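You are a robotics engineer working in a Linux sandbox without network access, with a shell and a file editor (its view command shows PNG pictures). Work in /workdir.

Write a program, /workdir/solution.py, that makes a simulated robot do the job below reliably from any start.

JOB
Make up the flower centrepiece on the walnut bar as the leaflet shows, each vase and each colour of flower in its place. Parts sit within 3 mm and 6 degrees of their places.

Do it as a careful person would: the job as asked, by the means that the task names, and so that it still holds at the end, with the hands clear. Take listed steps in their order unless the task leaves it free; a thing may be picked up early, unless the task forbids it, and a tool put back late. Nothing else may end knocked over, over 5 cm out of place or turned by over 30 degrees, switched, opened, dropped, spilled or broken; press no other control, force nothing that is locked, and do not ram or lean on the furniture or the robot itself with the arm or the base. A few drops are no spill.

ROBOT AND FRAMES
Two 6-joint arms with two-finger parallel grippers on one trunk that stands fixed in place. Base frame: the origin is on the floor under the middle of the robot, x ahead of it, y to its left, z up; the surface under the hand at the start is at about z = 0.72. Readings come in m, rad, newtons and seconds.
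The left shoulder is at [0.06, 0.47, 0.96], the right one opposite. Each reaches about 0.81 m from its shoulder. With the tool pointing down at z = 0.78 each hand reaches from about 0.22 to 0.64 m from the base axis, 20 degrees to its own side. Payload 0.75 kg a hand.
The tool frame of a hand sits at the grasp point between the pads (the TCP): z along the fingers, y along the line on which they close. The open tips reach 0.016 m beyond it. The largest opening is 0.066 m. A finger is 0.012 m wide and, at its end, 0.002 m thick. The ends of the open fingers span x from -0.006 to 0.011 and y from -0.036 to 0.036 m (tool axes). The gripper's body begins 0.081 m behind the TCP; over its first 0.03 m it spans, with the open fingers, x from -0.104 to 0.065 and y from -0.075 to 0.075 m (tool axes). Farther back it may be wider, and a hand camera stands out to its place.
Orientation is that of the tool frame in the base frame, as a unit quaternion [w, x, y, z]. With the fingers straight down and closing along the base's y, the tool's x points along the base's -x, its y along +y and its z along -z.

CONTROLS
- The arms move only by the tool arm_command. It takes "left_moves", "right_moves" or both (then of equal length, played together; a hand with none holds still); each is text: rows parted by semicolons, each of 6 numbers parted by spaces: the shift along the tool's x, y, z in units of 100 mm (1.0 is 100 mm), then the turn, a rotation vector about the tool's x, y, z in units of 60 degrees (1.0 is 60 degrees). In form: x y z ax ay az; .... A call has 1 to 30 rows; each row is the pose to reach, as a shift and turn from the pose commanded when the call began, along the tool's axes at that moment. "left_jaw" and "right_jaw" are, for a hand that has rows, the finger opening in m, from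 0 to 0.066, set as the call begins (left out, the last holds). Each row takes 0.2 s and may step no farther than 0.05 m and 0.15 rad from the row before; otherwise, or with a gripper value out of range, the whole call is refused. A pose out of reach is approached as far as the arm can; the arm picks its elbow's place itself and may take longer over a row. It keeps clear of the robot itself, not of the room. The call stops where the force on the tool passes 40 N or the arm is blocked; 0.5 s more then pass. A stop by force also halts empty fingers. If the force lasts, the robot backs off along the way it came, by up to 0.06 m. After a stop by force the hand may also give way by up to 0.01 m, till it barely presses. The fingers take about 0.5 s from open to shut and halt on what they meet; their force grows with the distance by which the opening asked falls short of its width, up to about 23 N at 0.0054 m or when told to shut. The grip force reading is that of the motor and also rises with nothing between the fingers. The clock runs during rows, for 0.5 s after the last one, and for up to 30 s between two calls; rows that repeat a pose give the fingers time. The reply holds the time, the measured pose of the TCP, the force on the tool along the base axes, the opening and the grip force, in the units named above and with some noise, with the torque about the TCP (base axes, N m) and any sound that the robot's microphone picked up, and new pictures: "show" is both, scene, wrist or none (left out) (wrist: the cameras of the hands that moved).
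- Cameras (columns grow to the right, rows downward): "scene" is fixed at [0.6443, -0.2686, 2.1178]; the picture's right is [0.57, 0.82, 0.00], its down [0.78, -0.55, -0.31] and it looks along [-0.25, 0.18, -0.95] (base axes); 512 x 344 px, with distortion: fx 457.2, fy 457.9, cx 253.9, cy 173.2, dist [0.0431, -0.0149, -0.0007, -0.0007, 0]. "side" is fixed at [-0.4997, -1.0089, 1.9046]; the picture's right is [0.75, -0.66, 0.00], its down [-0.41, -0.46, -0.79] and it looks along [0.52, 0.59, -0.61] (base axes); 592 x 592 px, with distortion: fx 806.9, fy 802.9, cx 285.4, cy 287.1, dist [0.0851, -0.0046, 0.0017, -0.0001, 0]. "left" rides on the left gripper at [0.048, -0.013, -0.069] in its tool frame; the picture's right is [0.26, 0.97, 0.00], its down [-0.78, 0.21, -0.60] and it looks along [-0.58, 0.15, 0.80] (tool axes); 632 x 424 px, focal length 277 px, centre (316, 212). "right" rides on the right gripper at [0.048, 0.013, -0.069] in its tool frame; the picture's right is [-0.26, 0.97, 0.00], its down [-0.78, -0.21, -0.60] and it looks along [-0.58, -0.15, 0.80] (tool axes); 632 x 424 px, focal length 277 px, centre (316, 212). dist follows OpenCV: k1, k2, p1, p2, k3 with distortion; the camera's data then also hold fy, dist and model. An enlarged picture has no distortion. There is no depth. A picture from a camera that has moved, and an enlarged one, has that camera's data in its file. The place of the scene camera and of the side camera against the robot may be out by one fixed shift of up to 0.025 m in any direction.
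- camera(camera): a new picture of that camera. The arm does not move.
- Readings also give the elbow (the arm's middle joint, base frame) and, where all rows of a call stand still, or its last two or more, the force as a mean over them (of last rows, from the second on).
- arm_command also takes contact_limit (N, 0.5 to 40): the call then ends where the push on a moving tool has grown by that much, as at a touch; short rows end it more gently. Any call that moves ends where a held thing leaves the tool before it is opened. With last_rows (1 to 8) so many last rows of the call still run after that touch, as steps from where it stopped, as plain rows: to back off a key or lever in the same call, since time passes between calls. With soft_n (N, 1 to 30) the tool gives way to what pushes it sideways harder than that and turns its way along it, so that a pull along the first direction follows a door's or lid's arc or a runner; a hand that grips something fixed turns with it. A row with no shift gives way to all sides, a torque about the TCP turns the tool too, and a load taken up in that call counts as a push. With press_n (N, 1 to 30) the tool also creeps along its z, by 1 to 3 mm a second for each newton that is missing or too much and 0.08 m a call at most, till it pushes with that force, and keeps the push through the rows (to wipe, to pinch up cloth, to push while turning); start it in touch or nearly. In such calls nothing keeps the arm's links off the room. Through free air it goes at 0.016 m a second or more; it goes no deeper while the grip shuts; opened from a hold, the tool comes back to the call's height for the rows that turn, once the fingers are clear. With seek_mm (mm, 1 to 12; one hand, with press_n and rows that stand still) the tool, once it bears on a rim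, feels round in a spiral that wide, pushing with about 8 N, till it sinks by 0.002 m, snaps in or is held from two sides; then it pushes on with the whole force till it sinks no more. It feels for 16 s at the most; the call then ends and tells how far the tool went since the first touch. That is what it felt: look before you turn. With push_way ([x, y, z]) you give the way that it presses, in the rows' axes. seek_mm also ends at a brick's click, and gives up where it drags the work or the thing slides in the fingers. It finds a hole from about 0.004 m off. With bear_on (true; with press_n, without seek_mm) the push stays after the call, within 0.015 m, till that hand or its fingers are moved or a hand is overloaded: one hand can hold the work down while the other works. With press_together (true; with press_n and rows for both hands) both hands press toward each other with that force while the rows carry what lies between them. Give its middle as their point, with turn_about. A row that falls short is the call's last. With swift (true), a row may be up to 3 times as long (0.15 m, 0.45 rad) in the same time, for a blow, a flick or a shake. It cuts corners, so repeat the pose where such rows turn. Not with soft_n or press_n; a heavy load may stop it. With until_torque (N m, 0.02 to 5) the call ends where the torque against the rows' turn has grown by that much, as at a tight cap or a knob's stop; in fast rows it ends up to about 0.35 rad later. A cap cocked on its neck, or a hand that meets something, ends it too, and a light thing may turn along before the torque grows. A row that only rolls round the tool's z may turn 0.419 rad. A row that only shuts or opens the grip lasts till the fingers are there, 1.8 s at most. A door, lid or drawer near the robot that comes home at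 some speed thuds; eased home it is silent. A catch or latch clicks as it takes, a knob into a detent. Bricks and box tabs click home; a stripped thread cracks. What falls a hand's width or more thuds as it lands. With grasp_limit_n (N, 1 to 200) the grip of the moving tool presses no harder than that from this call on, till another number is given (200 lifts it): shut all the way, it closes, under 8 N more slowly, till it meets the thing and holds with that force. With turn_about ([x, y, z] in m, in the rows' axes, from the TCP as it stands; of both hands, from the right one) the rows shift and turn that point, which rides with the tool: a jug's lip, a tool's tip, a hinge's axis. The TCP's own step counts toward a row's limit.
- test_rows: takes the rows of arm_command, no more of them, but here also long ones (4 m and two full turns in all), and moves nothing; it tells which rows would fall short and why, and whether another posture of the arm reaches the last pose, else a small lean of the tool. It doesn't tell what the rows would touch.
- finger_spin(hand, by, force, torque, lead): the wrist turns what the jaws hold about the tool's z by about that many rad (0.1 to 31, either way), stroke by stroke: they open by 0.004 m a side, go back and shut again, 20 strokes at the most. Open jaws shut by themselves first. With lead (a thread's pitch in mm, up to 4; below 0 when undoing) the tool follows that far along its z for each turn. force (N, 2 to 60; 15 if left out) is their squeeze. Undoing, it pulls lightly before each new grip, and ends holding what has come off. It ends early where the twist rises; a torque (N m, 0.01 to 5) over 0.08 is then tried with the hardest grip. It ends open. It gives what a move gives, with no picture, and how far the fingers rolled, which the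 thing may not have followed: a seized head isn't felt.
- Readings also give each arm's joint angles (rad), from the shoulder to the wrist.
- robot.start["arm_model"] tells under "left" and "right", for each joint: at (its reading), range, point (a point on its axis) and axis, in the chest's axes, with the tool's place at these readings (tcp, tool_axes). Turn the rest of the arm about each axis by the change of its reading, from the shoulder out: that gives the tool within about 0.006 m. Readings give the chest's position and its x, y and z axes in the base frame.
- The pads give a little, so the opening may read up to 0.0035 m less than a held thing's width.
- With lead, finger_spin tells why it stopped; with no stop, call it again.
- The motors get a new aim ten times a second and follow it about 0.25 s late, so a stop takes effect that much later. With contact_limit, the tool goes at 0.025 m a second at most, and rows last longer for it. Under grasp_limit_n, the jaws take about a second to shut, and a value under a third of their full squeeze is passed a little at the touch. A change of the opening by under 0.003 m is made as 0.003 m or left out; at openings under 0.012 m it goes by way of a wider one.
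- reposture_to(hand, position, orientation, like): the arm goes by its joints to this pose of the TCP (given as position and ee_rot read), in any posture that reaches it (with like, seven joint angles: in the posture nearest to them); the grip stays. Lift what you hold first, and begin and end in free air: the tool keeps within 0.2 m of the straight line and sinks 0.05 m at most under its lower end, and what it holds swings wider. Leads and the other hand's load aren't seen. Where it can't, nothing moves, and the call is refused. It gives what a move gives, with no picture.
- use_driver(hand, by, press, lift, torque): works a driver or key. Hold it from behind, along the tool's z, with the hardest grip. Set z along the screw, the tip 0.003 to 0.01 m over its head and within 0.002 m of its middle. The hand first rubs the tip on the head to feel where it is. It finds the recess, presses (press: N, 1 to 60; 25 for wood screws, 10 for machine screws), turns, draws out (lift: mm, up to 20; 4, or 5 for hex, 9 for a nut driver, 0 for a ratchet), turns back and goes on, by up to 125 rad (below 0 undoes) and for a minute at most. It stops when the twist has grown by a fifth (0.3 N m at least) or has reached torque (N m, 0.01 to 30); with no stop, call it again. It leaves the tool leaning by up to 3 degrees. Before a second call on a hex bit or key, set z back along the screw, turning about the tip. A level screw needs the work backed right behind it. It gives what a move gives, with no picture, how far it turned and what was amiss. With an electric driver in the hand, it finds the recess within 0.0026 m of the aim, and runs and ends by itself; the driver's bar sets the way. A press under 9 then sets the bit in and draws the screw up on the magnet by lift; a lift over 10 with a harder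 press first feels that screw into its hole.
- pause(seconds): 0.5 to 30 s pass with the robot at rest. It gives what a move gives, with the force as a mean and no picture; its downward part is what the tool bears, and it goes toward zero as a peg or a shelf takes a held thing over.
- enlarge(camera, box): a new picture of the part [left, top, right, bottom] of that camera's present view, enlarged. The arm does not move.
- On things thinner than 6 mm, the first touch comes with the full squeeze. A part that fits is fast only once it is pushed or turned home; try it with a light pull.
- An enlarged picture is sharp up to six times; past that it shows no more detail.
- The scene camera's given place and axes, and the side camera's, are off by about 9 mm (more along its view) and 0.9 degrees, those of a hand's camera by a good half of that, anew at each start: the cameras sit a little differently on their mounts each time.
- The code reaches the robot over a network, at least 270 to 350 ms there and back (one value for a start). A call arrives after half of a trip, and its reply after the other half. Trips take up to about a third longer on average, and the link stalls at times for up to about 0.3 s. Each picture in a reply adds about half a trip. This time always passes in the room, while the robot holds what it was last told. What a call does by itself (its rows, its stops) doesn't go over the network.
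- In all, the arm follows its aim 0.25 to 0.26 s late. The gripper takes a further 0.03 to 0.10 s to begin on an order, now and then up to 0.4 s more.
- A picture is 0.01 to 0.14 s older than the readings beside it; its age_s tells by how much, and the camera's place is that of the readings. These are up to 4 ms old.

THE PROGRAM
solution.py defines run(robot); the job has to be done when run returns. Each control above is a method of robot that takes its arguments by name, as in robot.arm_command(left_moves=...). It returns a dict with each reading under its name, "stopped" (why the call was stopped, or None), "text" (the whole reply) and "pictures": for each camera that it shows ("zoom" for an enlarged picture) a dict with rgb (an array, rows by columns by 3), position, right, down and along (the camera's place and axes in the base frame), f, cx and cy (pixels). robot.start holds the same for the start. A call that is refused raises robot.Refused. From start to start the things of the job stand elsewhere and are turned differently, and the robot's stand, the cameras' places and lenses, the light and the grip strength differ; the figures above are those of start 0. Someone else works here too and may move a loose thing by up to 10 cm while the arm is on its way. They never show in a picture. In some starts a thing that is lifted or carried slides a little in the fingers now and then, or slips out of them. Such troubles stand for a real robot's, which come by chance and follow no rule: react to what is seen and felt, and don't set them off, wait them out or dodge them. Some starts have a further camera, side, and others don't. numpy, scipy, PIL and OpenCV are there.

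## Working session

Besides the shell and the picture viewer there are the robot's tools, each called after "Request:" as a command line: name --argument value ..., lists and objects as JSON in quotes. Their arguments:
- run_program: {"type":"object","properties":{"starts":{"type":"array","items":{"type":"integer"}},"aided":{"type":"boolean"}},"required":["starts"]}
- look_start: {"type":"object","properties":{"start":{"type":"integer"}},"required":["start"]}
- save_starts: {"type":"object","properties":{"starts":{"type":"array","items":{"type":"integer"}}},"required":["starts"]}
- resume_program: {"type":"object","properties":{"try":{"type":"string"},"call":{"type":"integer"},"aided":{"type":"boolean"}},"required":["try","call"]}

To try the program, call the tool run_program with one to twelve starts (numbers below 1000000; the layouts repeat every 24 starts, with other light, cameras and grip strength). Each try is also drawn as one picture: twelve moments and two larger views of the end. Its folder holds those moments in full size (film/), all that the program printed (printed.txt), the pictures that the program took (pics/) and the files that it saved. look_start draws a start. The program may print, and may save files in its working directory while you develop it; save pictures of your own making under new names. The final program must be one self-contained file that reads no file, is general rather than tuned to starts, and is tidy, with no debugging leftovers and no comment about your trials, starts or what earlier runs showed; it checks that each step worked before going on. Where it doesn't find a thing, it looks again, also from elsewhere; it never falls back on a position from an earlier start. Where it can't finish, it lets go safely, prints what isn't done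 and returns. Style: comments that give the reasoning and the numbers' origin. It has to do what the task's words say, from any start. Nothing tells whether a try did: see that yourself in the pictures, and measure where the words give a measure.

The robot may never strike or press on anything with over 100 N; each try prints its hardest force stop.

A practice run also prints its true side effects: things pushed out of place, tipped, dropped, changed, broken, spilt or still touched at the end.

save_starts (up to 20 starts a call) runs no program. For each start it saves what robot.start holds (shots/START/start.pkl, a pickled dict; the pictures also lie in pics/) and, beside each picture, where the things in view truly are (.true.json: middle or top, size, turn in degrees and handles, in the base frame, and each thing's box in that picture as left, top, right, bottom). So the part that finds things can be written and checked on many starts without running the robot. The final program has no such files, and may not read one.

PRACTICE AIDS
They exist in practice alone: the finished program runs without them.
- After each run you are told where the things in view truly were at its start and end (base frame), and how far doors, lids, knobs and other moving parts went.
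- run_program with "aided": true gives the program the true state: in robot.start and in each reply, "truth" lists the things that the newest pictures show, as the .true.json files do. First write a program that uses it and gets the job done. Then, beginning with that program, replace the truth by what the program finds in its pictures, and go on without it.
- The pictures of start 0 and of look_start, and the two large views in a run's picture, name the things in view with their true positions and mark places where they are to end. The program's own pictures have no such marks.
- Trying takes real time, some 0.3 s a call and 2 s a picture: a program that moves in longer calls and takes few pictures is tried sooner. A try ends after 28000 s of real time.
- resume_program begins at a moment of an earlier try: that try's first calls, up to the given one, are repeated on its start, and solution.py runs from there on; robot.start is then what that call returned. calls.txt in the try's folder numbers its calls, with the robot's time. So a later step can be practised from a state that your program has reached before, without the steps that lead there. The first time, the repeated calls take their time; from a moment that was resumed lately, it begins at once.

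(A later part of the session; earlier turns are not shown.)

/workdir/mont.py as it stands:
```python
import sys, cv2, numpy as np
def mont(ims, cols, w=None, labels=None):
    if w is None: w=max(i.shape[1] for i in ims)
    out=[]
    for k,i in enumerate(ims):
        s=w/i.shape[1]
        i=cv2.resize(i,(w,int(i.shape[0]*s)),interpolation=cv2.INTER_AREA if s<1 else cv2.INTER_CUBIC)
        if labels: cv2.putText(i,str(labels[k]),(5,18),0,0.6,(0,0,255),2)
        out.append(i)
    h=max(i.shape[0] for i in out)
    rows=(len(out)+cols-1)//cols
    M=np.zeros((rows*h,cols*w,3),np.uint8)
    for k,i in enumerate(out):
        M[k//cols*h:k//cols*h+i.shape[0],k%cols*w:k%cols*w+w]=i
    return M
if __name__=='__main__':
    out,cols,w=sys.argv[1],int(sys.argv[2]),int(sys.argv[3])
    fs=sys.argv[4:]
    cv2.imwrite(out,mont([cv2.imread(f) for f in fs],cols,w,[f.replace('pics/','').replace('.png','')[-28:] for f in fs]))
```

```bash
cd /workdir; cat src/j_skills.py
```

```text
# ------------------------------------------------------------------------- taking and placing

NO_SHIFT = np.zeros((1, 3))


def around(part):
    """A few points just outside a part, to be kept in sight."""
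    return np.vstack([part.foot + h * part.axis + (part.radius + 0.002) * ring(6) @ frame_about(part.axis).T
                      for h in np.linspace(part.sunk + 0.004, part.height + 0.002, 3)])


def level_shifts(most):
    steps = np.arange(-most, most + 0.0001, 0.001)
    return grid(steps, steps, [0])


class Worker(Workplace):
    def find_in_vase(self, views, part):
        """Search the poses that a flower can have with its foot on the bottom of its vase."""
        upright = part.at(self.seat("flower", part.place).foot, UP)

        def possible(flower, shifts):
            ends = flower.foot + np.outer([0, BORE_DEPTH], flower.axis) - upright.foot
            return norm((ends + shifts[:, None])[..., :2]).max(1) < STEM_PLAY + 0.002
        return self.search_tips(views, upright, BORE_DEPTH, 0.18, level_shifts(0.006), possible)

    def locate(self, part, views, group):
        """Measure a part at rest.  Its group shares the error that the scene camera left."""
        found = self.search(views, [group], level_shifts(0.014))
        seen, tip = found[group.index(part)], 0.002 if part.axis[2] == 1 else 0.03
        if part.kind == "flower" and part.place is not None:
            seen = self.find_in_vase(views, part)
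        elif part.kind == "flower":  # from above only its head was seen, and it leans by 3 degrees
            seen, tip = self.search_tips(views, seen, HEART_HEIGHT, 0.075, level_shifts(0.004)), 0.03
        share, seen, _ = self.measure(seen, views, [0.003, 0.003, 0.0007, tip, tip])
        if share < 0.55:
            self.missed.append(part)
            raise Setback("the %s is not where it was" % part.kind)
        note("locate", (1000 * (seen.foot - part.foot)).round(1), share)  #DBG
        for known, moved in zip(group, found):
            known.foot = moved.foot
        part.foot, part.axis = seen.foot, seen.axis

    def take(self, part, grasp, heading):
        """Look at a part from above, measure it again from close by, grip it and lift it clear."""
        arm = grasp.arm
        # A thin stem shows only its bearing, so the first look at it is from another side.
        flower = part.kind == "flower"
        first = self.watch(arm, around(part), heading + flower * np.pi / 2, 0.9)
        self.locate(part, [first], [p for p in self.parts if p is part or p.place is None and part.place is None
                                    and norm(p.foot - part.foot) < 0.13])
        merit, heading = grasp.best_heading(part, grasp.opening, self.things(part))
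        note("take", part.kind, grasp.name, np.degrees(heading).round(), merit)  #DBG
        if merit < 0:
            raise Setback("no room for the fingers at the %s" % part.kind)
        self.come_near(part, grasp, heading)
        self.locate(part, [arm.look()] + [first] * flower, [part])
        self.close_on(part, grasp, heading)
        part.place = None
        self.set_bar(self.bar)
        tcp, axes = arm.pose()
        arm.glide(tcp + part.way_out(), axes, 0.005, free=not part.sunk)
        part.sunk = 0.0

    def come_near(self, part, grasp, heading):
        tcp, axes = grasp.pose(part.foot, heading, part.axis)
        self.travel(grasp.arm, grasp.arm.solve(tcp - BACK_OFF * axes[:, 2], axes), jaw=grasp.opening)

    def close_on(self, part, grasp, heading):
        arm = grasp.arm
        tcp, axes = grasp.pose(part.foot, heading, part.axis)
        arm.home_in(tcp - 0.8 * BACK_OFF * axes[:, 2], axes, 0.002, tries=3)
        arm.glide(tcp, axes, 0.006)
        arm.home_in(tcp, axes, 0.0012)
        arm.set_jaw(0)
        note("shut", (1000 * (arm.pose()[0] - tcp) @ axes).round(1), arm.width)  #DBG
        arm.grasp = copy.copy(grasp)
        if not self.fits(arm):
            self.back_off(arm, grasp.opening)
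            raise Setback("the fingers did not close on the %s" % part.kind)
        arm.hold(part)
        arm.grasp.foot[1] -= (arm.grasp.foot + grasp.height * arm.grasp.axis)[1]  # the fingers centre it

    @staticmethod
    def fits(arm):
        """Whether the fingers' opening is that of the part; their pads give by up to 0.0035."""
        return max(arm.grasp.thickness - 0.0045, 0.0005) < arm.width < arm.grasp.thickness + 0.003

    @staticmethod
    def back_off(arm, opening):
        arm.set_jaw(opening)
        tcp, axes = arm.pose()
        arm.glide(tcp - BACK_OFF * axes[:, 2], axes)

    def both_views(self, arm, part):
        middle = part.foot + (part.sunk + min((part.height - part.sunk) / 2, 0.04)) * part.axis
        return [arm.look(), self.other(arm).look(middle, 0.14)]

    def check_grip(self, arm, socket=None):
        """Measure how the held part lies in the fingers, with the cameras of both hands and, if a
        socket is near, against the bar.  Tells whether it has slid."""
        views = self.both_views(arm, arm.carried())
        part = arm.carried()
        if not self.fits(arm):
            raise Setback("the %s is no longer in the fingers" % part.kind)
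        if socket is not None:
            views = self.align(views, socket, part)
        spread = [0.002] * 3 + [0.03] * 2
        seen = self.measure(part, views, spread, WIDE)
        if seen.share < 0.78:  # the pads may have tipped it, a flower's narrow head by much
            most = 0.3 if part.kind == "flower" else 0.12
            found = self.search_tips(views, part, arm.grasp.height, most, 2 * level_shifts(0.001))
            seen = better(seen, self.measure(found, views, spread))
        if seen.share < 0.72:  # it may have slid between the pads and turned about the line that joins them
            tcp, axes = arm.pose()
            pivot = tcp + axes @ arm.grasp.pads
            turns = [from_rotvec(angle * axes[:, 1]) for angle in sorted(np.arange(-0.9, 0.91, 0.025), key=abs)]
            steps = np.arange(-0.021, 0.0211, 0.001)
            found, = self.search(views, [[part.at(pivot + r @ (part.foot - pivot), r @ part.axis)] for r in turns],
                                 grid(steps, [0], steps) @ axes.T)
            seen = better(seen, self.measure(found, views, spread))
        if seen.share < 0.5:
            raise Setback("the %s cannot be made out in the fingers" % part.kind)
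        slid = norm(seen.part.foot - part.foot) > 0.004 or angle_between(seen.part.axis, part.axis) > 0.09
        part.foot, part.axis = seen.part.foot, seen.part.axis
        arm.hold(part)
        return slid

    def bring_over(self, arm, goal, heading, axis=UP):
        """Hold the part over its goal, with the other hand's camera watching from the side."""
        mouth = goal.foot + goal.sunk * UP
        # The gap allows for a part that has slid down in the fingers on the way.
        self.travel(arm, arm.solve(*arm.grasp.pose(mouth + 0.022 * UP, heading, axis)))
        targets = np.vstack([mouth + h * UP + (goal.radius + 0.003) * ring(6) for h in (0.003, 0.018, 0.03)])
        self.watch(self.other(arm), targets, heading + np.pi / 2, 0.45, arm.grasp.solids(goal, heading))
        if self.check_grip(arm, goal.place):
            raise Replan()

    def let_go(self, arm):
        """Open wider than planned where there is room, and back off."""
        solids = self.things(arm.held) + arm_solids(self.other(arm))
        tcp, axes = arm.pose()
        path = np.array([arm.q] + arm.line(tcp - BACK_OFF * axes[:, 2], axes, 0.02))
        least = min(clearance(arm, path, arm.grasp.release, solids).min() - 0.0005, 0.005)
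        widths = np.minimum(arm.grasp.release + np.array([0.012, 0.008, 0.004, 0]), JAW_MAX)
        arm.held = None
        self.back_off(arm, next(width for width in widths if clearance(arm, path, width, solids).min() > least))

    @staticmethod
    def set_down(arm, level):
        """Lower the held part till its foot bears lightly on that level: 2 mm on is about 0.3 N."""
        drop = arm.carried().foot[2] - level + 0.002
        arm.follow(arm.shifted(arm.grasp.foot, np.linspace(0.2, 1, 5)[:, None] * -drop * UP, (0, 1, 1)), free=False)

    def stand_down(self, arm, goal, heading):
        """Stand the held part on the table."""
        part = arm.held
        self.bring_over(arm, goal, heading)
        arm.glide(*arm.grasp.pose(goal.foot + 0.005 * UP, heading), 0.004)
        arm.home_in(*arm.grasp.pose(goal.foot + 0.005 * UP, heading), 0.002, arm.grasp.foot, 4)
        self.set_down(arm, TABLE)
        note("stood", (1000 * (arm.carried().foot - goal.foot)).round(1), np.degrees(part.axis[:2]).round(1))  #DBG
        self.let_go(arm)
        part.foot[2], part.axis = TABLE, UP

    def insert(self, arm, goal, heading, lean):
        """Put the held vase, cup or tealight into its hole.

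        The play is less than the arm's own scatter.  So the part is leant, its low edge is dipped
        into the hole a little short of the far wall and slid against that wall with about 1 N;
        the rim centres it and it drops in.  Only then is it stood upright and lowered.
        """
        part, grasp = arm.held, arm.grasp
        way = np.sign(lean) * unit((goal.foot - arm.shoulder) * [1, 1, 0])
        axis = unit(UP + abs(lean) * way)
        depth = LOWERED[part.kind]
        self.bring_over(arm, goal, heading, axis)

        def mouth():
            return self.seat(part.kind, goal.place).foot + goal.sunk * UP

        def state(tag):  #DBG
            F = turn(2, arm.q[0])  #DBG
            note(tag, (1000 * (arm.carried().foot - mouth()) @ F).round(1), np.degrees(part.axis @ F)[:2].round(1))  #DBG
        note("insert", part.kind, goal.place, arm.side, lean, arm.q.round(2))  #DBG
        for attempt in range(5):
            arm.glide(*grasp.pose(mouth() + 0.006 * UP - 0.0025 * way, heading, axis), 0.004)
            if self.check_grip(arm, goal.place):
                raise Replan()
            arm.home_in(*grasp.pose(mouth() + 0.005 * UP - 0.0025 * way, heading, axis), [0.001, 0.0005, 0.002],
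                        grasp.foot, 14)
            state("home")  #DBG
            down = (mouth()[2] - 0.0065 - arm.carried().foot[2]) * UP
            shifts = [share * down for share in (0.2, 0.4, 0.6, 0.8, 1, 1)]
            shifts += [down + slide * way for slide in np.linspace(0.0006, 0.006, 10)]
            arm.follow(arm.shifted(grasp.foot, shifts, (0, 1, 1)), free=False)
            state("slid")  #DBG
            if (mouth() - arm.carried().foot)[2] > 0.002:
                if part.kind != "tealight":  # which has play enough to lie down by itself
                    arm.glide(*grasp.pose(mouth() - depth * UP, heading), 0.003, free=False)
                    state("upright")  #DBG
                part.sunk = (mouth() - arm.carried().foot)[2]
                self.check_grip(arm, goal.place)
                state("seen")  #DBG
                off = arm.carried().foot - mouth()
                loose = part.kind == "tealight"
                if (off[2] < -0.4 * depth and norm(off[:2]) < 0.0025 + 0.002 * loose
                        and part.axis[2] > np.cos(0.1 + LEAN["tealight"] * loose)):
                    note("inserted", part.kind, goal.place, attempt)  #DBG
                    return
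            self.draw_out(arm, mouth()[2])
        raise Setback("the %s would not go in" % part.kind)

    def plant(self, arm, goal, heading):
        """Lower the held flower into its vase till its foot hangs 1 mm over the bottom."""
        part, grasp = arm.held, arm.grasp
        self.bring_over(arm, goal, heading)
        # Were it to lean toward a pad, it would follow that pad and roll off it round the rim.
        way = turn(2, heading)[:, 0]
        axis = unit(UP + FLOWER_LEAN * np.sign(way @ goal.axis) * way)

        def bottom():
            return self.seat("flower", goal.place).foot

        def state(tag):  #DBG
            note(tag, (1000 * (arm.carried().foot - bottom()) @ self.bar.axes).round(1), np.degrees(part.axis @ self.bar.axes)[:2].round(1))  #DBG
        note("insert", part.kind, goal.place, arm.side, 0, arm.q.round(2))  #DBG
        arm.glide(*grasp.pose(bottom() + (BORE_DEPTH + 0.008) * UP, heading), 0.004)
        if self.check_grip(arm, goal.place):
            raise Replan()
        arm.home_in(*grasp.pose(bottom() + (BORE_DEPTH + 0.006) * UP, heading), 0.0015, grasp.foot, 6)
        part.sunk = BORE_DEPTH - 0.006
        for _ in range(5):
            arm.glide(*grasp.pose(bottom() + 0.006 * UP + 0.05 * axis * [1, 1, 0], heading, axis), 0.005)
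            self.check_grip(arm, goal.place)
            state("lowered")  #DBG
            off, lean = arm.carried().foot - bottom(), part.axis * [1, 1, 0]
            if norm(off[:2]) > 0.007 or off[2] > 0.02:
                self.draw_out(arm, bottom()[2] + BORE_DEPTH)
                raise Setback("the stem missed the vase")
            # The wrist does not set the lean to better than 0.01, so the foot is placed to suit it.
            if abs(norm(lean) - FLOWER_LEAN) < 0.011:
                tcp, axes = arm.pose()
                shift = min(STEM_AT_RIM - BORE_DEPTH * norm(lean), 0.002) * unit(lean) + 0.001 * UP - off
                if arm.home_in(tcp + shift, axes, 0.0007, grasp.foot, 16):
                    break
        state("home")  #DBG
        note("inserted", part.kind, goal.place, 0)  #DBG

    @staticmethod
    def draw_out(arm, level):
        """Raise the held part along its axis till its foot is clear over that level."""
        part = arm.carried()
        tcp, axes = arm.pose()
        part.sunk = 0.0
        arm.glide(tcp + max(level + 0.008 - part.foot[2], 0.002) * part.axis, axes, 0.004, free=False)

    def judge(self, part, views, most_tilt):
        """Measure a part that was left at its place, and note whether it sits as it should.

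        Tells whether it could be made out.
        """
        views = self.align(views, part.place, part)
        goal = self.seat(part.kind, part.place)
        part.sunk, spread = goal.sunk, [0.002, 0.002, 0.002, 0.05, 0.05]
        if part.kind == "flower":
            seen = self.measure(self.find_in_vase(views, part), views, [0.002, 0.002, 0.0007, 0.05, 0.05])
        else:
            seen = self.measure(part.at(goal.foot, UP), views, spread)
            if seen.share < 0.7:  # it may have caught on the rim
                rises = grid([0], [0], np.arange(0, goal.sunk + 0.001, 0.001))
                found = self.search_tips(views, part.at(goal.foot, UP), 0, 0.24, rises)
                seen = better(seen, self.measure(found, views, spread))
        off, tilt = seen.part.foot - goal.foot, angle_between(seen.part.axis, UP)
        clear = seen.share > 0.6 and seen.doubt < 0.018 and norm(off[:2]) < STEM_PLAY + 0.002
        note("END" if clear else "unclear", part.kind, part.place, (1000 * off @ self.bar.axes).round(1), np.degrees(seen.part.axis @ self.bar.axes)[:2].round(1), seen.share)  #DBG
        if clear:
            part.seated = abs(off[2]) < 0.0025 and norm(off[:2]) < 0.003 and tilt < np.radians(most_tilt)
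            now = goal if part.seated and part.kind != "flower" else seen.part
            part.foot, part.axis = now.foot, now.axis
        return clear

    def inspect(self, parts, most_tilt):
        """Judge placed parts with both hands' cameras, from the front left and the front right.

        The hands stay where they are as long as all looks well from there.  A part that cannot be
        made out from three pairs of places is taken to be lost.
        """
        ahead, in_position = self.bar.place[2] + np.pi / 2, False
        for index in sorted({part.place for part in parts}, key=lambda index: (index < 7, index)):
            here = [part for part in parts if part.place == index]
            middle = self.bar.socket(index) + (max(part.top[2] for part in here) - BAR_TOP) / 2 * UP
            for stance in [None] * in_position + [(0.7, 0.55), (0.5, 0.35), (0.95, 0.75)]:
                if stance:
                    for arm in self.arms:
                        self.watch(arm, np.vstack([around(part) for part in here]), ahead - stance[0] * arm.out, stance[1])
                views = [arm.look(middle, 2 * (middle[2] - BAR_TOP) + 0.08) for arm in self.arms]
                here = [part for part in here if not (self.judge(part, views, most_tilt) and (part.seated or stance))]
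                if not here:
                    break
            in_position = True
            for part in here:
                note("NB gone", part.kind, part.place)  #DBG
                part.seated, part.lost = False, True

    def hand_over(self, giver, spot, heading, grasp):
        """Pass the held flower to the other hand, in the air."""
        part, taker = giver.held, grasp.arm
        self.travel(giver, giver.solve(*giver.grasp.pose(spot, heading)))
        self.watch(taker, around(giver.carried()), heading + np.pi / 2, 0.35)
        if self.check_grip(giver):
            raise Replan()
        giver.home_in(*giver.grasp.pose(spot, heading), 0.004, tries=2)
        merit, heading = grasp.best_heading(giver.carried(), grasp.opening,
                                            self.things(part) + giver.grasp.solids(part, heading))
        note("hand over", merit, grasp.name, giver.grasp.name)  #DBG
        if merit < 0:
            raise Setback("no room to take the flower over")
        self.come_near(part, grasp, heading)
        if self.check_grip(giver):
            raise Replan()
        self.close_on(part, grasp, heading)
        self.let_go(giver)
```

```bash
cd /workdir; cat src/k_job.py; cat harness.py; cat build.py; cat dev.py
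```

```text
# ------------------------------------------------------------------------------------- the job

# The leaflet's steps: the kind of part, its colour, and the sockets that it goes to.
STEPS = [("tall", None, (1, 3, 5)), ("short", None, (0, 2, 4, 6)), ("cup", None, (7, 8, 9)),
         ("tealight", None, (7, 8, 9)), ("flower", "red", (3, 1, 5)), ("flower", "yellow", (0, 6)),
         ("flower", "white", (2, 4))]
# The tilt in degrees at which a part is set anew.  The job allows 6, but a flower's foot creeps, so
# that its tilt grows by a twentieth in 100 s.
FRESH_TILT, LAST_TILT = 4.4, 5.4
Option = collections.namedtuple("Option", "merit grasp heading lean")


class Job(Worker):
    def __init__(self, robot):
        super().__init__(robot)
        self.table = None  # an outline within which there surely is table
        self.blame = collections.Counter()  # for the part at hand: what has been tried in vain
        self.trying = None

    def prepare(self):
        for arm in self.arms:
            arm.settle_at(arm.parked())
        bar = spot_bar(self.camera.look())
        if bar is None:
            raise Setback("the bar is not to be seen")
        calibration = Calibration(self.arms, bar)
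        self.bar = calibration.from_above()
        self.camera.calibrate(self.bar)
        self.survey()
        # Now that the obstacles are known, add the low and rolled postures that the work will need.
        sockets = np.array([self.bar.socket(index) + 0.003 * UP for index in range(len(SOCKETS))])
        for arm in self.arms:
            bearing = np.arctan2(*(self.bar.top - arm.shoulder)[1::-1])
            for aside, slope in ((-1.4, 0.8), (-0.9, 0.35), (0, 0.35), (0.9, 0.35), (1.4, 0.8)):
                view = self.watch(arm, sockets, bearing + aside * arm.out, slope)
                calibration.add(view, self.hidden_from(view, self.bar))
            self.park(arm)
        self.bar = calibration.settle()
        self.camera.calibrate(self.bar)
        # The table's edges are not known, but it surely lies between the things that stand on it.
        corners = [self.bar.top + self.bar.axes @ (BAR_HALF * [x, y, 0]) for x in (-1, 1) for y in (-1, 1)]
        feet = [part.foot + part.radius * out for part in self.parts for out in ring(8)]
        self.table = cv2.convexHull(np.array(corners + feet, np.float32)[:, :2].copy())

    def holder(self):
        return next((arm for arm in self.arms if arm.held), None)

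    def find_bar(self):
        """Check from above that the bar is where it was; if it is not, look for it all over."""
        for anywhere in (False, True):
            bar = spot_bar(self.camera.look(), self.bar.filled) if anywhere else self.bar
            if bar:
                self.set_bar(bar)
                view = self.camera.look(bar.top, 0.34)
                sight = Sight(lambda x: (view, bar.moved(x)), range(3), self.hidden_from(view, bar))
                agreed, shown, x, _ = fit_near_or_far([sight], firm([0.005, 0.005, 0.02]))
                note("find_bar" if not anywhere else "NB bar moved", agreed, shown, (1000 * x).round(1))  #DBG
                if agreed > 0.6 * shown:
                    if anywhere or norm(x * [1, 1, 0.15]) > 0.002:  # else the hands' measurement is better
                        self.set_bar(bar.moved(x))
                    return
        raise Setback("the bar is not to be seen")

    def survey(self):
        """Look at the table from above with both arms out of the way."""
        self.park(*self.arms)
        self.find_bar()
        known = [part for part in self.parts if part.place is not None] + [arm.held for arm in self.arms if arm.held]
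        loose = [part.top for part in self.parts if part not in known]
        for points in [loose] * bool(loose) + [None]:
            view = self.camera.overview(self.bar, points)
            self.block = spot_block(view, self.bar) or self.block
            self.leaflet = self.leaflet or spot_leaflet(view, self.bar)
            self.parts = known + spot_parts(view, self.bar, self.block, known)
            if len(self.parts) == 20:
                break
        note("survey", points is None, len(self.parts), dict(collections.Counter(p.colour or p.kind for p in self.parts if p.place is None)))  #DBG
        self.view = view  #DBG

    def options(self, part, grasps, leaving, *without):
        """The ways of taking a part, or of leaving it there, the best first."""
        holder = self.holder()
        if holder and part is holder.held:
            return [Option(1.0, grasp, None, 0.0) for grasp in grasps if grasp is holder.grasp]
        solids = self.things(part, holder and holder.held, *without)
        lean, planting = 0.0, leaving and part.place is not None and part.kind == "flower"
        if leaving and part.place is not None:
            lean, depth = LEAN[part.kind], LOWERED[part.kind]
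            part = part.at(part.foot + (part.sunk - depth) * UP, part.axis)
            part.sunk = depth
        found = []
        for grasp in grasps:
            # Leaning inward needs less reach, but the part drops in less surely.
            for sign, worth in ((1, 1.0), (-1, 0.6))[:1 + bool(lean)]:
                merit, heading = grasp.best_heading(part, grasp.release if leaving else grasp.opening, solids,
                                                    sign * lean, self.bar.place[2] + np.pi / 2 if planting else None)
                if merit > 0:
                    worth *= grasp.worth * 0.75 ** self.blame[grasp.name]
                    if planting:  # pads that leave a stem often flick it, and from above a head hides its stem
                        worth *= 0.55 if grasp.by_stem else 0.7 if grasp.pitch < 30 else 1.0
                    found.append(Option(worth * merit, grasp, heading, sign * lean))
                if merit > 0.6:
                    break
        return sorted(found, key=lambda option: -option.merit)

    def grasps(self, kind):
        """The grasps to be had at once: the one that a hand has on the part, or else all."""
        holder = self.holder()
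        return [holder.grasp] if holder else [grasp for arm in self.arms for grasp in grasps_for(arm, kind)]

    def pair_up(self, parts, leavings):
        """The best part to take with a grasp that also suits one of the ways of leaving it."""
        best = (0, None, None, None)
        for leaving in leavings:
            for part in parts:
                if leaving.merit > best[0] + 0.03:
                    for taking in self.options(part, [leaving.grasp], False):
                        merit = min(leaving.merit, taking.merit + 0.1)
                        if merit > best[0]:
                            best = (merit, part, taking, leaving)
        return best

    def free_spots(self, part):
        """Places on the table that both arms reach, the roomiest and nearest first."""
        spots = grid(*workplace(self.bar, 0.01), [TABLE])
        spots = spots[[cv2.pointPolygonTest(self.table, tuple(spot[:2]), True) > 0.004 for spot in spots]]
        room = nearest(self.things(), spots + 0.008 * UP) - part.radius
        far = np.max([norm((spots - arm.shoulder)[:, :2]) for arm in self.arms], 0)
        merit = np.where(room > 0.012, np.minimum(room, 0.045) - 0.3 * far, -np.inf)
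        while merit.max() > -np.inf:
            spot = spots[merit.argmax()]
            yield Part(part.kind, spot)
            merit[norm(spots - spot) < 0.025] = -np.inf

    def by_table(self, parts, leavings):
        """A first leg to a place on the table from where one of the leavings can be reached."""
        best = (0, None, None, None, None)
        for spot in itertools.islice(self.free_spots(parts[0]), 8):
            second = self.pair_up([spot], leavings)[0]
            if second > best[0]:
                first = self.pair_up(parts, self.options(spot, self.grasps(spot.kind), True))
                if min(first[0], second) > best[0]:
                    best = (min(first[0], second),) + first[1:] + (spot,)
            if best[0] > 0.8 * min(leavings[0].merit, 0.8):
                break
        return best

    def meeting(self, giving, taking):
        """Where between the arms, and with which heading of the giver, a flower is best passed."""
        best, solids = (0, None, None), self.things(giving.arm.held)
        for spot in grid([0.36, 0.44, 0.29], [0], [0.80, 0.86]):
            flower = Part("flower", spot)
            if nearest(solids, part_points(flower)).min() > 0.025:
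                merit, heading = giving.best_heading(flower, giving.release, solids)
                if merit > best[0]:
                    giver = giving.solids(flower, heading)
                    merit = min(merit, taking.best_heading(flower, taking.opening, solids + giver)[0])
                    best = max(best, (merit, spot, heading), key=lambda m: m[0])
            if best[0] > 0.6:
                break
        return best

    def by_hand(self, parts, leavings):
        """A first grasp on a flower, from which the other hand can take it for one of the leavings."""
        pairs = [(min(leaving.merit, taking.merit + 0.1), part, taking, leaving)
                 for part in parts for taking in self.options(part, self.grasps("flower"), False)
                 for leaving in leavings if taking.grasp.arm is not leaving.grasp.arm
                 and abs(taking.grasp.height - leaving.grasp.height) > 0.025]
        best, met = (0, None, None, None, None, None), {}
        for merit, part, taking, leaving in sorted(pairs, key=lambda p: -p[0]):
            key = taking.grasp.name, leaving.grasp.name
            if merit > best[0] + 0.05 and key not in met and len(met) < 16:
                met[key], spot, heading = self.meeting(taking.grasp, leaving.grasp)
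                if met[key] > 0 and min(merit, met[key] + 0.1) > best[0]:
                    best = (min(merit, met[key] + 0.1), part, taking, leaving, spot, heading)
        return best

    def advance(self, kind, colour, index):
        """One move toward filling that socket: take a part, pass it on, or put it in."""
        snap("advance", self, kind, colour, index)  #DBG
        goal, holder = self.seat(kind, index), self.holder()
        alike = [part for part in self.parts if (part.kind, part.colour) == (kind, colour)]
        askew = [part for part in alike if part.place == index]
        parts = [holder.held] if holder else askew or [part for part in alike if part.place is None]
        if not parts:
            raise Setback("no %s is to be seen" % kind)
        leavings = self.options(goal, [grasp for arm in self.arms for grasp in grasps_for(arm, kind)], True, *askew)
        direct = self.pair_up(parts, self.options(goal, [holder.grasp], True) if holder else leavings)
        relay = (0,)
        if leavings and direct[0] < 0.6 * leavings[0].merit:
            relay = (self.by_hand if kind == "flower" else self.by_table)(parts, leavings)
        plan = direct if direct[0] >= 0.7 ** (1 + self.blame["relay"]) * relay[0] else relay
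        merit, part, taking, leaving = plan[:4]
        note("=== plan", kind, colour, index, "held" if holder else "free", leavings and leavings[0].merit, "direct", direct[0], "relay", relay[0])  #DBG
        if merit == 0:
            raise Setback("no way to bring a %s to socket %d" % (kind, index))
        self.trying = taking.grasp.name
        if not holder:
            self.take(part, taking.grasp, taking.heading)
        elif plan is direct:
            self.put_in(holder, goal, leaving)
        else:
            if kind == "flower":
                self.hand_over(holder, *plan[4:], leaving.grasp)
            else:
                self.stand_down(holder, plan[4], leaving.heading)
            self.blame["relay"] += 1

    def put_in(self, arm, goal, leaving):
        part = arm.held
        if part.kind == "flower":
            self.plant(arm, goal, leaving.heading)
        else:
            self.insert(arm, goal, leaving.heading, leaving.lean)
        self.let_go(arm)
        part.place, part.sunk = goal.place, goal.sunk
        self.set_bar(self.bar)
        if not self.judge(part, self.both_views(arm, goal), FRESH_TILT):
            self.confirm([part], FRESH_TILT)
        if not part.seated:
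            raise Setback("the %s does not sit right" % part.kind)

    def confirm(self, parts, most_tilt):
        """Inspect placed parts, the doubtful ones again from elsewhere.  What still cannot be made
        out is not at its place; it is forgotten, and the next survey looks for it."""
        for part in self.inspect(parts, most_tilt):
            self.setbacks += 1
            if self.inspect([part], most_tilt):
                note("NB gone", part.kind, part.place)  #DBG
                part.seated = False
                self.parts.remove(part)
                self.set_bar(self.bar)

    def to_do(self):
        done = [(part.kind, part.place) for part in self.parts if part.seated]
        return [(kind, colour, index) for kind, colour, places in STEPS for index in places if (kind, index) not in done]

    def recover(self):
        """Forget a part that has left the fingers; the next survey looks for it."""
        for arm in self.arms:
            if arm.held and not self.fits(arm):
                note("NB lost", arm.held.kind, arm.carried().foot.round(3), arm.width)  #DBG
                if not self.other(arm).held:
                    self.parts.remove(arm.held)
                arm.held = None

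    def fill(self, step):
        """Work at one socket until it is filled, or raise the last setback."""
        self.blame.clear()
        self.setbacks, upset = 0, False
        for _ in range(60):
            try:
                if upset or not self.holder():
                    self.survey()
                upset, self.trying = False, None
                if step in self.to_do():
                    self.advance(*step)
            except Replan:
                note("REPLAN")  #DBG
            except (Setback, self.robot.Refused) as setback:
                note("SETBACK", setback)  #DBG
                self.blame[self.trying] += 1
                self.recover()
                self.setbacks, upset = self.setbacks + 1, True
                if self.setbacks > 8:
                    raise
            if step not in self.to_do():
                return
        raise Setback("the %s keeps sliding in the fingers" % step[0])

    def work(self):
        self.prepare()
        dump(self)  #DBG
        for _ in range(5):
            while self.to_do():
                self.fill(self.to_do()[0])
            note("NB inspect")  #DBG
            self.park(*self.arms)
            self.setbacks = 0
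            self.confirm(list(self.parts), LAST_TILT)
            if not self.to_do():
                break


def run(robot):
    job = Job(robot)
    try:
        job.work()
    except (Setback, robot.Refused) as setback:
        print("Given up:", setback)
    job.park(*job.arms)
    print("left", len(job.to_do()))


# ---- development harness (not part of the final program) ----
import pickle as _pk, time as _tm, traceback as _tb
np.set_printoptions(precision=4, suppress=True, linewidth=200)
_S = {'n': 0, 'f': None, 't': 0, 'pics': {}, 'snaps': None}
def note(*a):
    s = '[%d %.0fs] ' % (_S['n'], _S['t']) + ' '.join(('%.4f' % x if isinstance(x, float) else str(x)) for x in a)
    if _S['f']: _S['f'].write(s + '\n'); _S['f'].flush()
    else: print(s)
def _pack(r):
    d = dict(r); d['pictures'] = {c: dict(p, rgb=cv2.imencode('.png', np.asarray(p['rgb']), [cv2.IMWRITE_PNG_COMPRESSION, 1])[1]) for c, p in (r.get('pictures') or {}).items()}
    return d
class _Logged:
    def __init__(s, robot):
        s.r = robot; s.start = robot.start; s.Refused = robot.Refused; s.f = open('log.pkl', 'wb'); _pk.dump(('start', {}, _pack(s.start)), s.f)
    def __getattr__(s, name):
        def call(**k):
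            _S['n'] += 1
            try: r = getattr(s.r, name)(**k)
            except s.Refused as e:
                _pk.dump((name, k, {'refused': str(e)}), s.f); s.f.flush(); note('REFUSED', name, e); raise
            _S['pics'].update({id(p['rgb']): (_S['n'], c, p['rgb'].shape) for c, p in (r.get('pictures') or {}).items()})
            _S['t'] = r.get('time', _S['t']); _pk.dump((name, k, _pack(r)), s.f); s.f.flush(); return r
        return call
_run = run
def run(robot):
    _S['f'] = open('notes.txt', 'w'); _S['snaps'] = open('snaps.pkl', 'wb'); t0 = _tm.time()
    try: _run(_Logged(robot))
    except Exception:
        note(_tb.format_exc()); print('CRASH', _tb.format_exc()[-300:])
    if 'truth' in robot.start:
        T = robot.camera(camera='scene')['truth']; b = [t for t in T if 'bar' in t['name']]
        if b:
            B = Bar(*b[0]['centre'][:2], np.radians(b[0]['yaw'])); o = []
            for t in T:
                if t is not b[0]:
                    c = np.array(t['centre']); d = [norm((c - B.socket(i))[:2]) for i in range(10)]; i = int(np.argmin(d))
                    if 'chrys' in t['name'] or d[i] > .003 or t['tilt'] > 2: o.append('%s%d:%.0f/%d' % (t['name'][:2], i, 1000 * d[i], t['tilt']))
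            note('TRUTH', len(T), ' '.join(sorted(o)))
    note('END real %.0f s cpu %.0f s' % (_tm.time() - t0, _tm.process_time()))
def dump(job):
    v = job.view; d = dict(v.__dict__, smooth=None, rgb=np.clip(v.rgb, 0, 255).astype(np.uint8))
    _pk.dump((d, job.bar.place, [a.calibration for a in job.arms], job.camera.correction), open('ov.pkl', 'wb'))
import io as _io
class _Out(_pk.Pickler):
    def persistent_id(s, o):
        if isinstance(o, type) and globals().get(o.__name__) is o and o.__module__ not in ('builtins',) and not o.__module__.startswith(('scipy', 'numpy')): return ('cls', o.__name__)
        if isinstance(o, _Logged): return ('robot',)
        if isinstance(o, np.ndarray) and o.ndim == 3 and o.size > 50000:
            k = _S['pics'].get(id(o))
            return ('img',) + (k[:2] if k and o.dtype == np.uint8 else (None, None))
class _In(_pk.Unpickler):
    robot = None; images = None
    def persistent_load(s, k):
        if k[0] == 'cls': return globals()[k[1]]
        if k[0] == 'robot': return s.robot
        return s.images(*k[1:]) if s.images and k[1] is not None else np.zeros((424, 632, 3), np.uint8)
def snap(tag, *a):
    if not _S['snaps']: return
    b = _io.BytesIO(); _Out(b).dump(a); _pk.dump((_S['n'], tag, b.getvalue()), _S['snaps']); _S['snaps'].flush()
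def unsnap(b, robot=None, images=None):
    u = _In(_io.BytesIO(b)); u.robot, u.images = robot, images; return u.load()
import glob,sys,re
src=''.join(open(f).read() for f in sorted(glob.glob('/workdir/src/[a-y]_*.py')))
mode=sys.argv[1] if len(sys.argv)>1 else 'dev'
if mode=='final':
    src=''.join(l for l in src.splitlines(True) if not l.rstrip().endswith('#DBG'))
else:
    if len(sys.argv)>2: src+=open(sys.argv[2]).read()
    src+=open('/workdir/harness.py').read()
compile(src,'solution.py','exec')
open('/workdir/solution.py','w').write(src); print(len(src.splitlines()),'lines')
"""offline helpers: S=code() current sources; log(run); replay(run, upto)"""
import glob,pickle,cv2,numpy as np,types,sys,os
from mont import mont
def code(path=None,extra=None):
    src=open(path).read() if path else ''.join(open(f).read() for f in sorted(glob.glob('/workdir/src/[a-y]_*.py')))+(open(extra).read() if extra else '')+open('/workdir/harness.py').read()
    m=types.ModuleType('sol'); sys.modules['sol']=m; open('/tmp/sol_%d.py'%os.getpid(),'w').write(src); exec(compile(src,'/tmp/sol_%d.py'%os.getpid(),'exec'),m.__dict__); return m
def rundir(r): return sorted(glob.glob(f'/workdir/runs/*{r}'))[-1]
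def log(r):
    out=[]; f=open(rundir(r)+'/log.pkl','rb')
    while True:
        try: out.append(pickle.load(f))
        except Exception: return out
def unpack(r):
    d=dict(r); d['pictures']={c:dict(p,rgb=cv2.imdecode(p['rgb'],1)) for c,p in r.get('pictures',{}).items()}; return d
class Halt(BaseException): pass
class Replay:
    class Refused(Exception): pass
    def __init__(s,L,S,upto=10**9): s.L=L; s.i=0; s.start=unpack(L[0][2]); s.upto=upto; s.S=S
    def __getattr__(s,name):
        def call(**k):
            if s.i>=s.upto or s.i+1>=len(s.L): raise Halt()
            s.i+=1; n,a,r=s.L[s.i]; s.S._S['n']=s.i
            if n!=name: print('DIVERGED at',s.i,n,name); raise Halt()
            if 'refused' in r: raise s.Refused(r['refused'])
            return unpack(r)
        return call
def save(ims,cols,w=None,f='/workdir/v/m.png',labels=None):
    cv2.imwrite(f,mont([np.ascontiguousarray(np.clip(i,0,255).astype(np.uint8)[:,:,::-1]) for i in ims],cols,w,labels))
def draw(sight,x,im=None,k=1):
    view,thing=sight.model(x); im=cv2.resize(view.rgb,None,fx=k,fy=k,interpolation=cv2.INTER_CUBIC) if im is None else im
    px=view.project(thing.outline(view.eye).points); good=np.zeros(len(px),bool); good[np.where(sight.used)[0][abs(sight.misses(x))<1]]=True
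    for p,g in zip(px[sight.shown],good[sight.shown]): cv2.circle(im,tuple(np.round((p+.5)*k-.5).astype(int)),max(1,k//2+(k>3)*int(view.focal[0]>400)),(0,255,0) if g else (255,0,255),-1)
    return im
def snaps(r):
    out=[]; f=open(rundir(r)+'/snaps.pkl','rb')
    while True:
        try: out.append(pickle.load(f))
        except Exception: return out
def restore(S,L,b):
    a=S.unsnap(b,None,lambda n,c:cv2.imdecode(L[n][2]['pictures'][c]['rgb'],1))
    for p in a[0].parts+[x for x in a if isinstance(x,S.Part)]:
        p.radius,p.height,p.mouth,p.chamfer=S.SHAPES[p.kind]; p.__dict__.setdefault('seated',p.place is not None); p.__dict__.setdefault('lost',False)
    for x in a:
        for v in (x if isinstance(x,list) else [x]):
            if isinstance(v,S.View): v.smooth=cv2.GaussianBlur(v.rgb.astype(np.float32),(0,0),.7)
    return a
def sub(f,a,b,n=1):
    s=open('/workdir/'+f).read(); assert s.count(a)==n or n==0 and a in s,(f,s.count(a),a); open('/workdir/'+f,'w').write(s.replace(a,b))
def crops(S,part,views,Z,size=(600,460),raw=False):
    sights,x=S._S['last'][:2]; ims=[]
    for i,v in enumerate(views):
        k=4; im=cv2.resize(v.rgb,None,fx=k,fy=k,interpolation=cv2.INTER_CUBIC)
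        if not raw:
            for sg in sights[i::len(views)]: im=draw(sg,x,im,k)
        c=v.project(part.foot+part.axis*(part.height+part.sunk)/2)*k; h=Z*v.scale(part.middle)*k/2; g=size[1]/2/h
        im=cv2.warpAffine(im,np.array([[g,0,size[0]/2-g*c[0]],[0,g,size[1]/2-g*c[1]]]),size,flags=cv2.INTER_AREA)
        ims.append(im[::-1,::-1] if v.axes[2,1]>0 else im)
    return ims
```

```bash
cd /workdir; cat ex/h3.py ex/h2.py ex/h1.py; cat ex/dry.py; cat ex/d3.py; cat ex/sum.py; ls runs | tail -20; ls runs/*025*start27 2>/dev/null || ls runs/025* | head
```

```text
import sys; sys.path.insert(0,'/workdir')
import dev,numpy as np,cv2,pickle,glob,collections
S=dev.code(); F={}; ims=[]; lab=[]
for f in sorted(glob.glob('/workdir/runs/*/ov.pkl')): F[f.split('start')[1].split('/')[0]]=f
for n,f in F.items():
    d,b,cal,_=pickle.load(open(f,'rb')); v=S.View.__new__(S.View); v.__dict__=d; v.smooth=cv2.GaussianBlur(v.rgb.astype(np.float32),(0,0),.7)
    bar=S.Bar(*b); P=S.spot_parts(v,bar,S.spot_block(v,bar),[]); c=collections.Counter(p.colour or p.kind for p in P)
    if dict(c)!={'tall':3,'short':4,'cup':3,'tealight':3,'red':3,'yellow':2,'white':2}:
        print(n,dict(c)); im=v.rgb.copy()
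        for p in P: cv2.putText(im,(p.colour or p.kind)[:2],tuple((v.project(p.top)+[12,-12]).astype(int)),0,.8,(255,0,255),2)
        ims.append(im); lab.append(n)
if ims: dev.save(ims,2,800,labels=lab)
print(len(F))
import sys; sys.path.insert(0,'/workdir')
import dev,numpy as np,cv2,pickle,glob,collections
S=dev.code(); F={}
for f in sorted(glob.glob('/workdir/runs/*/ov.pkl')): F[f.split('start')[1].split('/')[0]]=f
rows=[]
for n,f in F.items():
    d,b,cal,_=pickle.load(open(f,'rb')); v=S.View.__new__(S.View); v.__dict__=d; v.smooth=cv2.GaussianBlur(v.rgb.astype(np.float32),(0,0),.7)
    bar=S.Bar(*b); I=S.colours(v,True); xs,ys=S.workplace(bar,.001)
    T=[t for t in sum([__import__('json').load(open(g))['things'] if isinstance(__import__('json').load(open(g)),dict) else __import__('json').load(open(g)) for g in glob.glob('/workdir/shots/%d/pics/*scene*.true.json'%(int(n)%24))],[])]
    def truth(c):
        best=min(T,key=lambda t:S.norm(S.on_level(v,np.array(t['centre'])+[0,0,t['size'][2]/2],c[2])-c)); d=S.norm(S.on_level(v,np.array(best['centre'])+[0,0,best['size'][2]/2],c[2])-c)
        return best['name'][:9] if d<.02 else '-'
    for kind,z,radii in (('vase',.09,(.009,.0128)),('flower',.14,(.0062,)),('cup',.0347,(.0228,)),('tealight',.0162,(.0189,))):
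        for s,c in S.round_things(v,xs,ys,S.TABLE+z,radii):
            if s<.45: break
            pts=np.vstack([c+r*S.ring(16) for r in (.002,.004,.006,.008,.01,.012)]); C=S.sample(I,v.project(pts))
            rows.append((n,kind,s,truth(c),c,[S.colour_round(v,I,c,[r]) for r in (.003,.007,.011,.014)],np.percentile(C,[10,50,90],0),bar.distance(c)))
pickle.dump(rows,open('/tmp/h2.pkl','wb')); print(len(F),T[0])
import sys; sys.path.insert(0,'/workdir')
import dev,numpy as np,cv2,pickle,glob
S=dev.code(); ims=[]; lab=[]
def local(image):
    small=image[::4,::4].astype(np.float32); ground=np.zeros_like(small)
    for lim in (.6,.3):
        d=abs(small-ground); w=((d[...,1]<.2)&(d[...,2]<lim)&(d[...,0]<lim+.1)).astype(np.float32)[...,None]
        ground=cv2.GaussianBlur(small*w,(0,0),9)/(cv2.GaussianBlur(w,(0,0),9)[...,None]+.02)
    return image-cv2.resize(ground,image.shape[1::-1])
for f in [sorted(glob.glob('/workdir/runs/025_start%s/ov.pkl'%n))[-1] for n in sys.argv[1:]]:
    d,b,cal,_=pickle.load(open(f,'rb')); v=S.View.__new__(S.View); v.__dict__=d; v.smooth=cv2.GaussianBlur(v.rgb.astype(np.float32),(0,0),.7)
    I=local(S.colours(v)); l,g,bl=np.moveaxis(I,-1,0); im=np.zeros(v.rgb.shape,np.uint8)+60
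    im[(g<-.8)]=255,0,0; im[(g>.35)&(bl>.9*g)&(bl>.7)]=0,200,200; im[(bl>.25)&(abs(g)<.35)&(l>-.5)]=255,255,255; im[(bl<-.5)&(abs(g)<.4)&(l>-.4)]=255,255,0
    ims+=[im]; lab+=[f[-9:-7]]
    bar=S.Bar(*b); P=S.spot_parts(v,bar,S.spot_block(v,bar),[]); o={}
    for p in P: o.setdefault(p.colour or p.kind,[]).append(S.colour_round(v,I,p.top,[.012,.015] if p.colour else [.011] if p.mouth==.009 else [.006,.012]))
    print(f[-9:-7],len(P),' '.join('%s%s'%(k[:3],np.median(x,0).round(1)) for k,x in sorted(o.items())))
dev.save(ims,3,520,labels=lab)
"""planner + travel dry run on saved overviews (no robot)"""
import sys; sys.path.insert(0,'/workdir')
import dev,numpy as np,pickle,glob,cv2,time,os,traceback
S=dev.code(); V=int(os.environ.get('V',0)); N=[]
def note(*a):
    N.append(a)
    if V: print(*[round(x,3) if isinstance(x,float) else x for x in a])
S.note=note
class R: Refused=KeyError
def send(s,aims,jaw=None,**k):
    if jaw is not None: s.jaw=s.width=jaw
def follow(s,path,free=True,jaw=None):
    S.apart=min(S.apart,S.clearance(s,np.array(path),s.width,S.arm_solids(S.J.other(s)),floor=0).min())
    s.joints=path[-1]-s.calibration[:6]; S.rows+=len(path); send(s,0,jaw)
S.Arm.follow=follow; S.Arm.send=send; S.Arm.look=lambda *a:None; S.rows=0
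S.Job.locate=lambda *a:None
def cg(s,arm,socket=None):
    p=arm.carried()
    if p.kind=='tealight' and p.sunk: p.foot=s.seat(p.kind,socket).foot; arm.hold(p)
S.Job.check_grip=cg
def fits(arm): arm.width=arm.grasp.thickness; return True
def judge(s,p,v,t):
    g=s.seat(p.kind,p.place); p.foot,p.axis,p.seated=g.foot,S.unit(S.UP+2*(g.axis-S.UP)),True; return True
S.Job.fits=staticmethod(fits); S.Job.judge=judge
def layout(n):
    fs=[f for f in sorted(glob.glob('/workdir/runs/*/ov.pkl')) if int(f.split('start')[1].split('/')[0])%24==n]
    if not fs: return None
    d,b,cal,_=pickle.load(open(fs[-1],'rb')); v=S.View.__new__(S.View); v.__dict__=d; v.smooth=cv2.GaussianBlur(v.rgb.astype(np.float32),(0,0),.7)
    r=R(); r.start=dev.log(fs[-1].split('/')[-2])[0][2]; J=S.J=S.Job(r); S.apart=1; S.Job.find_bar=lambda s:None
    for a,c in zip(J.arms,cal): a.calibration=c; a.joints=a.parked()-c[:6]; a.settle_at=lambda q:None
    J.camera.look=lambda *a:None; J.camera.calibrate=lambda b:None; J.camera.overview=lambda *a:v; J.find_bar=lambda:None
    S.spot_bar=lambda *a:S.Bar(*b); S.Calibration.from_above=S.Calibration.settle=lambda s:s.first_guess; S.Calibration.add=lambda s,*a:None; J.hidden_from=lambda *a:None
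    J.prepare(); J.survey=lambda:J.park(*J.arms); return J
if __name__=='__main__':
  for n in map(int,sys.argv[1:]):
    S.rows=0; J=layout(n); t=time.time(); out=[]
    if J is None: continue
    while J.to_do():
        step=J.to_do()[0]; N.clear(); ok=True
        try: J.fill(step)
        except S.Setback: ok=False
        sb=['{%s}'%a[1] for a in N if a[0]=='SETBACK']
        if not ok:
            out.append('\n   %s%d FAIL %s'%(step[0][:2],step[2],sb[0]))
            p=[a.held for a in J.arms if a.held] or [p for p in J.parts if (p.kind,p.colour,p.place)==(step[0],step[1],None)]
            for a in J.arms: a.held=None; a.joints=a.parked()-a.calibration[:6]
            if not p: break
            p=p[0]; p.place=step[2]; judge(J,p,0,0); J.set_bar(J.bar); continue
        pl=[a for a in N if a[0]=='=== plan']; ins=[a for a in N if a[0]=='insert'][-1]; worst=min(a[3] for a in N if a[0]=='way')
        g=J.arms[ins[3]=='right'].grasp.name
        out.append('%s%d:%s%s%d%s%s%s%s'%(step[0][:2],step[2],'>'*sum(a[0]=='stood' for a in N)+'h'*sum(a[0]=='hand over' for a in N),ins[3][0].upper(),10*pl[-1][7],'-'*bool(ins[4]<0),'s'*bool(step[0]=='flower' and g[1]<.1),'!'*bool(worst<-.003),''.join(sb)))
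    N.clear(); J.park(*J.arms); J.confirm(list(J.parts),5); out.append(str([(a[1][0],round(a[2],2),a[3],a[4].round().tolist()) for a in N if a[0]=='watch'])+' apart %.3f'%S.apart)
    print(n,J.bar.place.round(2),'%ds %d rows'%(time.time()-t,S.rows),' '.join(out),flush=True)
import sys; sys.path.insert(0,'/workdir'); sys.path.insert(0,'/workdir/ex')
import dry,numpy as np
S=dry.S
for n in map(int,sys.argv[1:]):
    J=dry.layout(n); b=J.bar.place.copy(); P=list(J.parts)
    front=min((J.bar.distance(p.foot+.01*S.UP)-p.radius) for p in P if ((p.foot-J.bar.top)@J.bar.axes)[1]<-.05 and abs(((p.foot-J.bar.top)@J.bar.axes)[0])<.2)
    print(n,b.round(3),'free in front %.3f'%front)
    for name,dx,G in [('now',0,None),('tips',0,1),('1cm',.01,None),('2cm',.02,None),('3cm',.03,None)]:
        J.parts=list(P); J.set_bar(S.Bar(b[0]-dx,b[1],b[2])); o=[]
        for kind,col,idx in [s for s in J.to_do() if s[0]!='flower']:
            gs=[g for a in J.arms for g in S.grasps_for(a,kind)]
            if G and kind in('tall','short'):
                h=S.SHAPES[kind][1]; gs=[S.Grasp(a,h-d,.026,.010,np.radians(p)) for a in J.arms for d in(.008,.016,.03) for p in(50,56,62,68,74,80)]
            op=J.options(J.seat(kind,idx),gs,True)
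            o.append('%s%d:'%(kind[:2],idx)+('%.2f%s'%(op[0].merit,'-'*(op[0].lean<0)) if op else '----'))
            J.parts.append(J.seat(kind,idx))
        print('  ',name,' '.join(o),flush=True)
import sys,glob,re,math
for d in sorted(glob.glob('/workdir/runs/%s*'%sys.argv[1])):
    o=[]; t=open(d+'/notes.txt').read().splitlines()
    for l in t:
        m=re.match(r'\[(\d+) (\d+)s\] (.*)',l)
        if not m: continue
        n,x=m[1],m[3]; w=x.split()
        if w[0]=='inserted': o.append('%s%s'%(w[1][:2],w[2])+('x%d@%s'%(int(w[3])+1,n) if w[3]!='0' else ''))
        elif w[0]=='stood': o.append('>')
        elif w[0]=='hand': o.append('H')
        elif w[0]=='REPLAN': o.append('R@'+n)
        elif w[0]=='NB': o.append('<%s@%s>'%(x[3:60],n))
        elif w[0]=='SETBACK': o.append('{%s@%s}'%(x[8:70],n))
        elif w[0]=='TRUTH': o.append('\n   '+x)
        elif w[0]=='Traceback': o.append('CRASH '+t[-3][:80])
        elif w[0]=='END' and w[1]!='real':
            v=[float(f) for f in re.findall(r'-?\d+\.\d*',x)]; tilt=math.hypot(v[3],v[4])
            if w[1]=='flower': o.append('%.1fd'%tilt)
            if max(abs(v[0]),abs(v[1]),abs(v[2]))>1.5+.5*(w[1]=='flower') or tilt>2.5+3*(w[1]=='flower') or v[5]<.6: o.append('(%s@%s)'%(' '.join('%g'%round(f,1) for f in v),n))
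        elif w[0]=='END': o.append('| %ss sim, %s real'%(m[2],w[2]))
    print(d.split('_')[-1],' '.join(o))
022_start5
023_start12
023_start20
023_start3
023_start5
024_start16
024_start20
024_start3
025_start24
025_start26
025_start27
025_start28
025_start29
025_start30
025_start31
025_start32
025_start34
025_start35
025_start36
025_start37
calls.txt
film
film.png
log.pkl
notes.txt
ov.pkl
pics
printed.txt
snaps.pkl
solution.py
```

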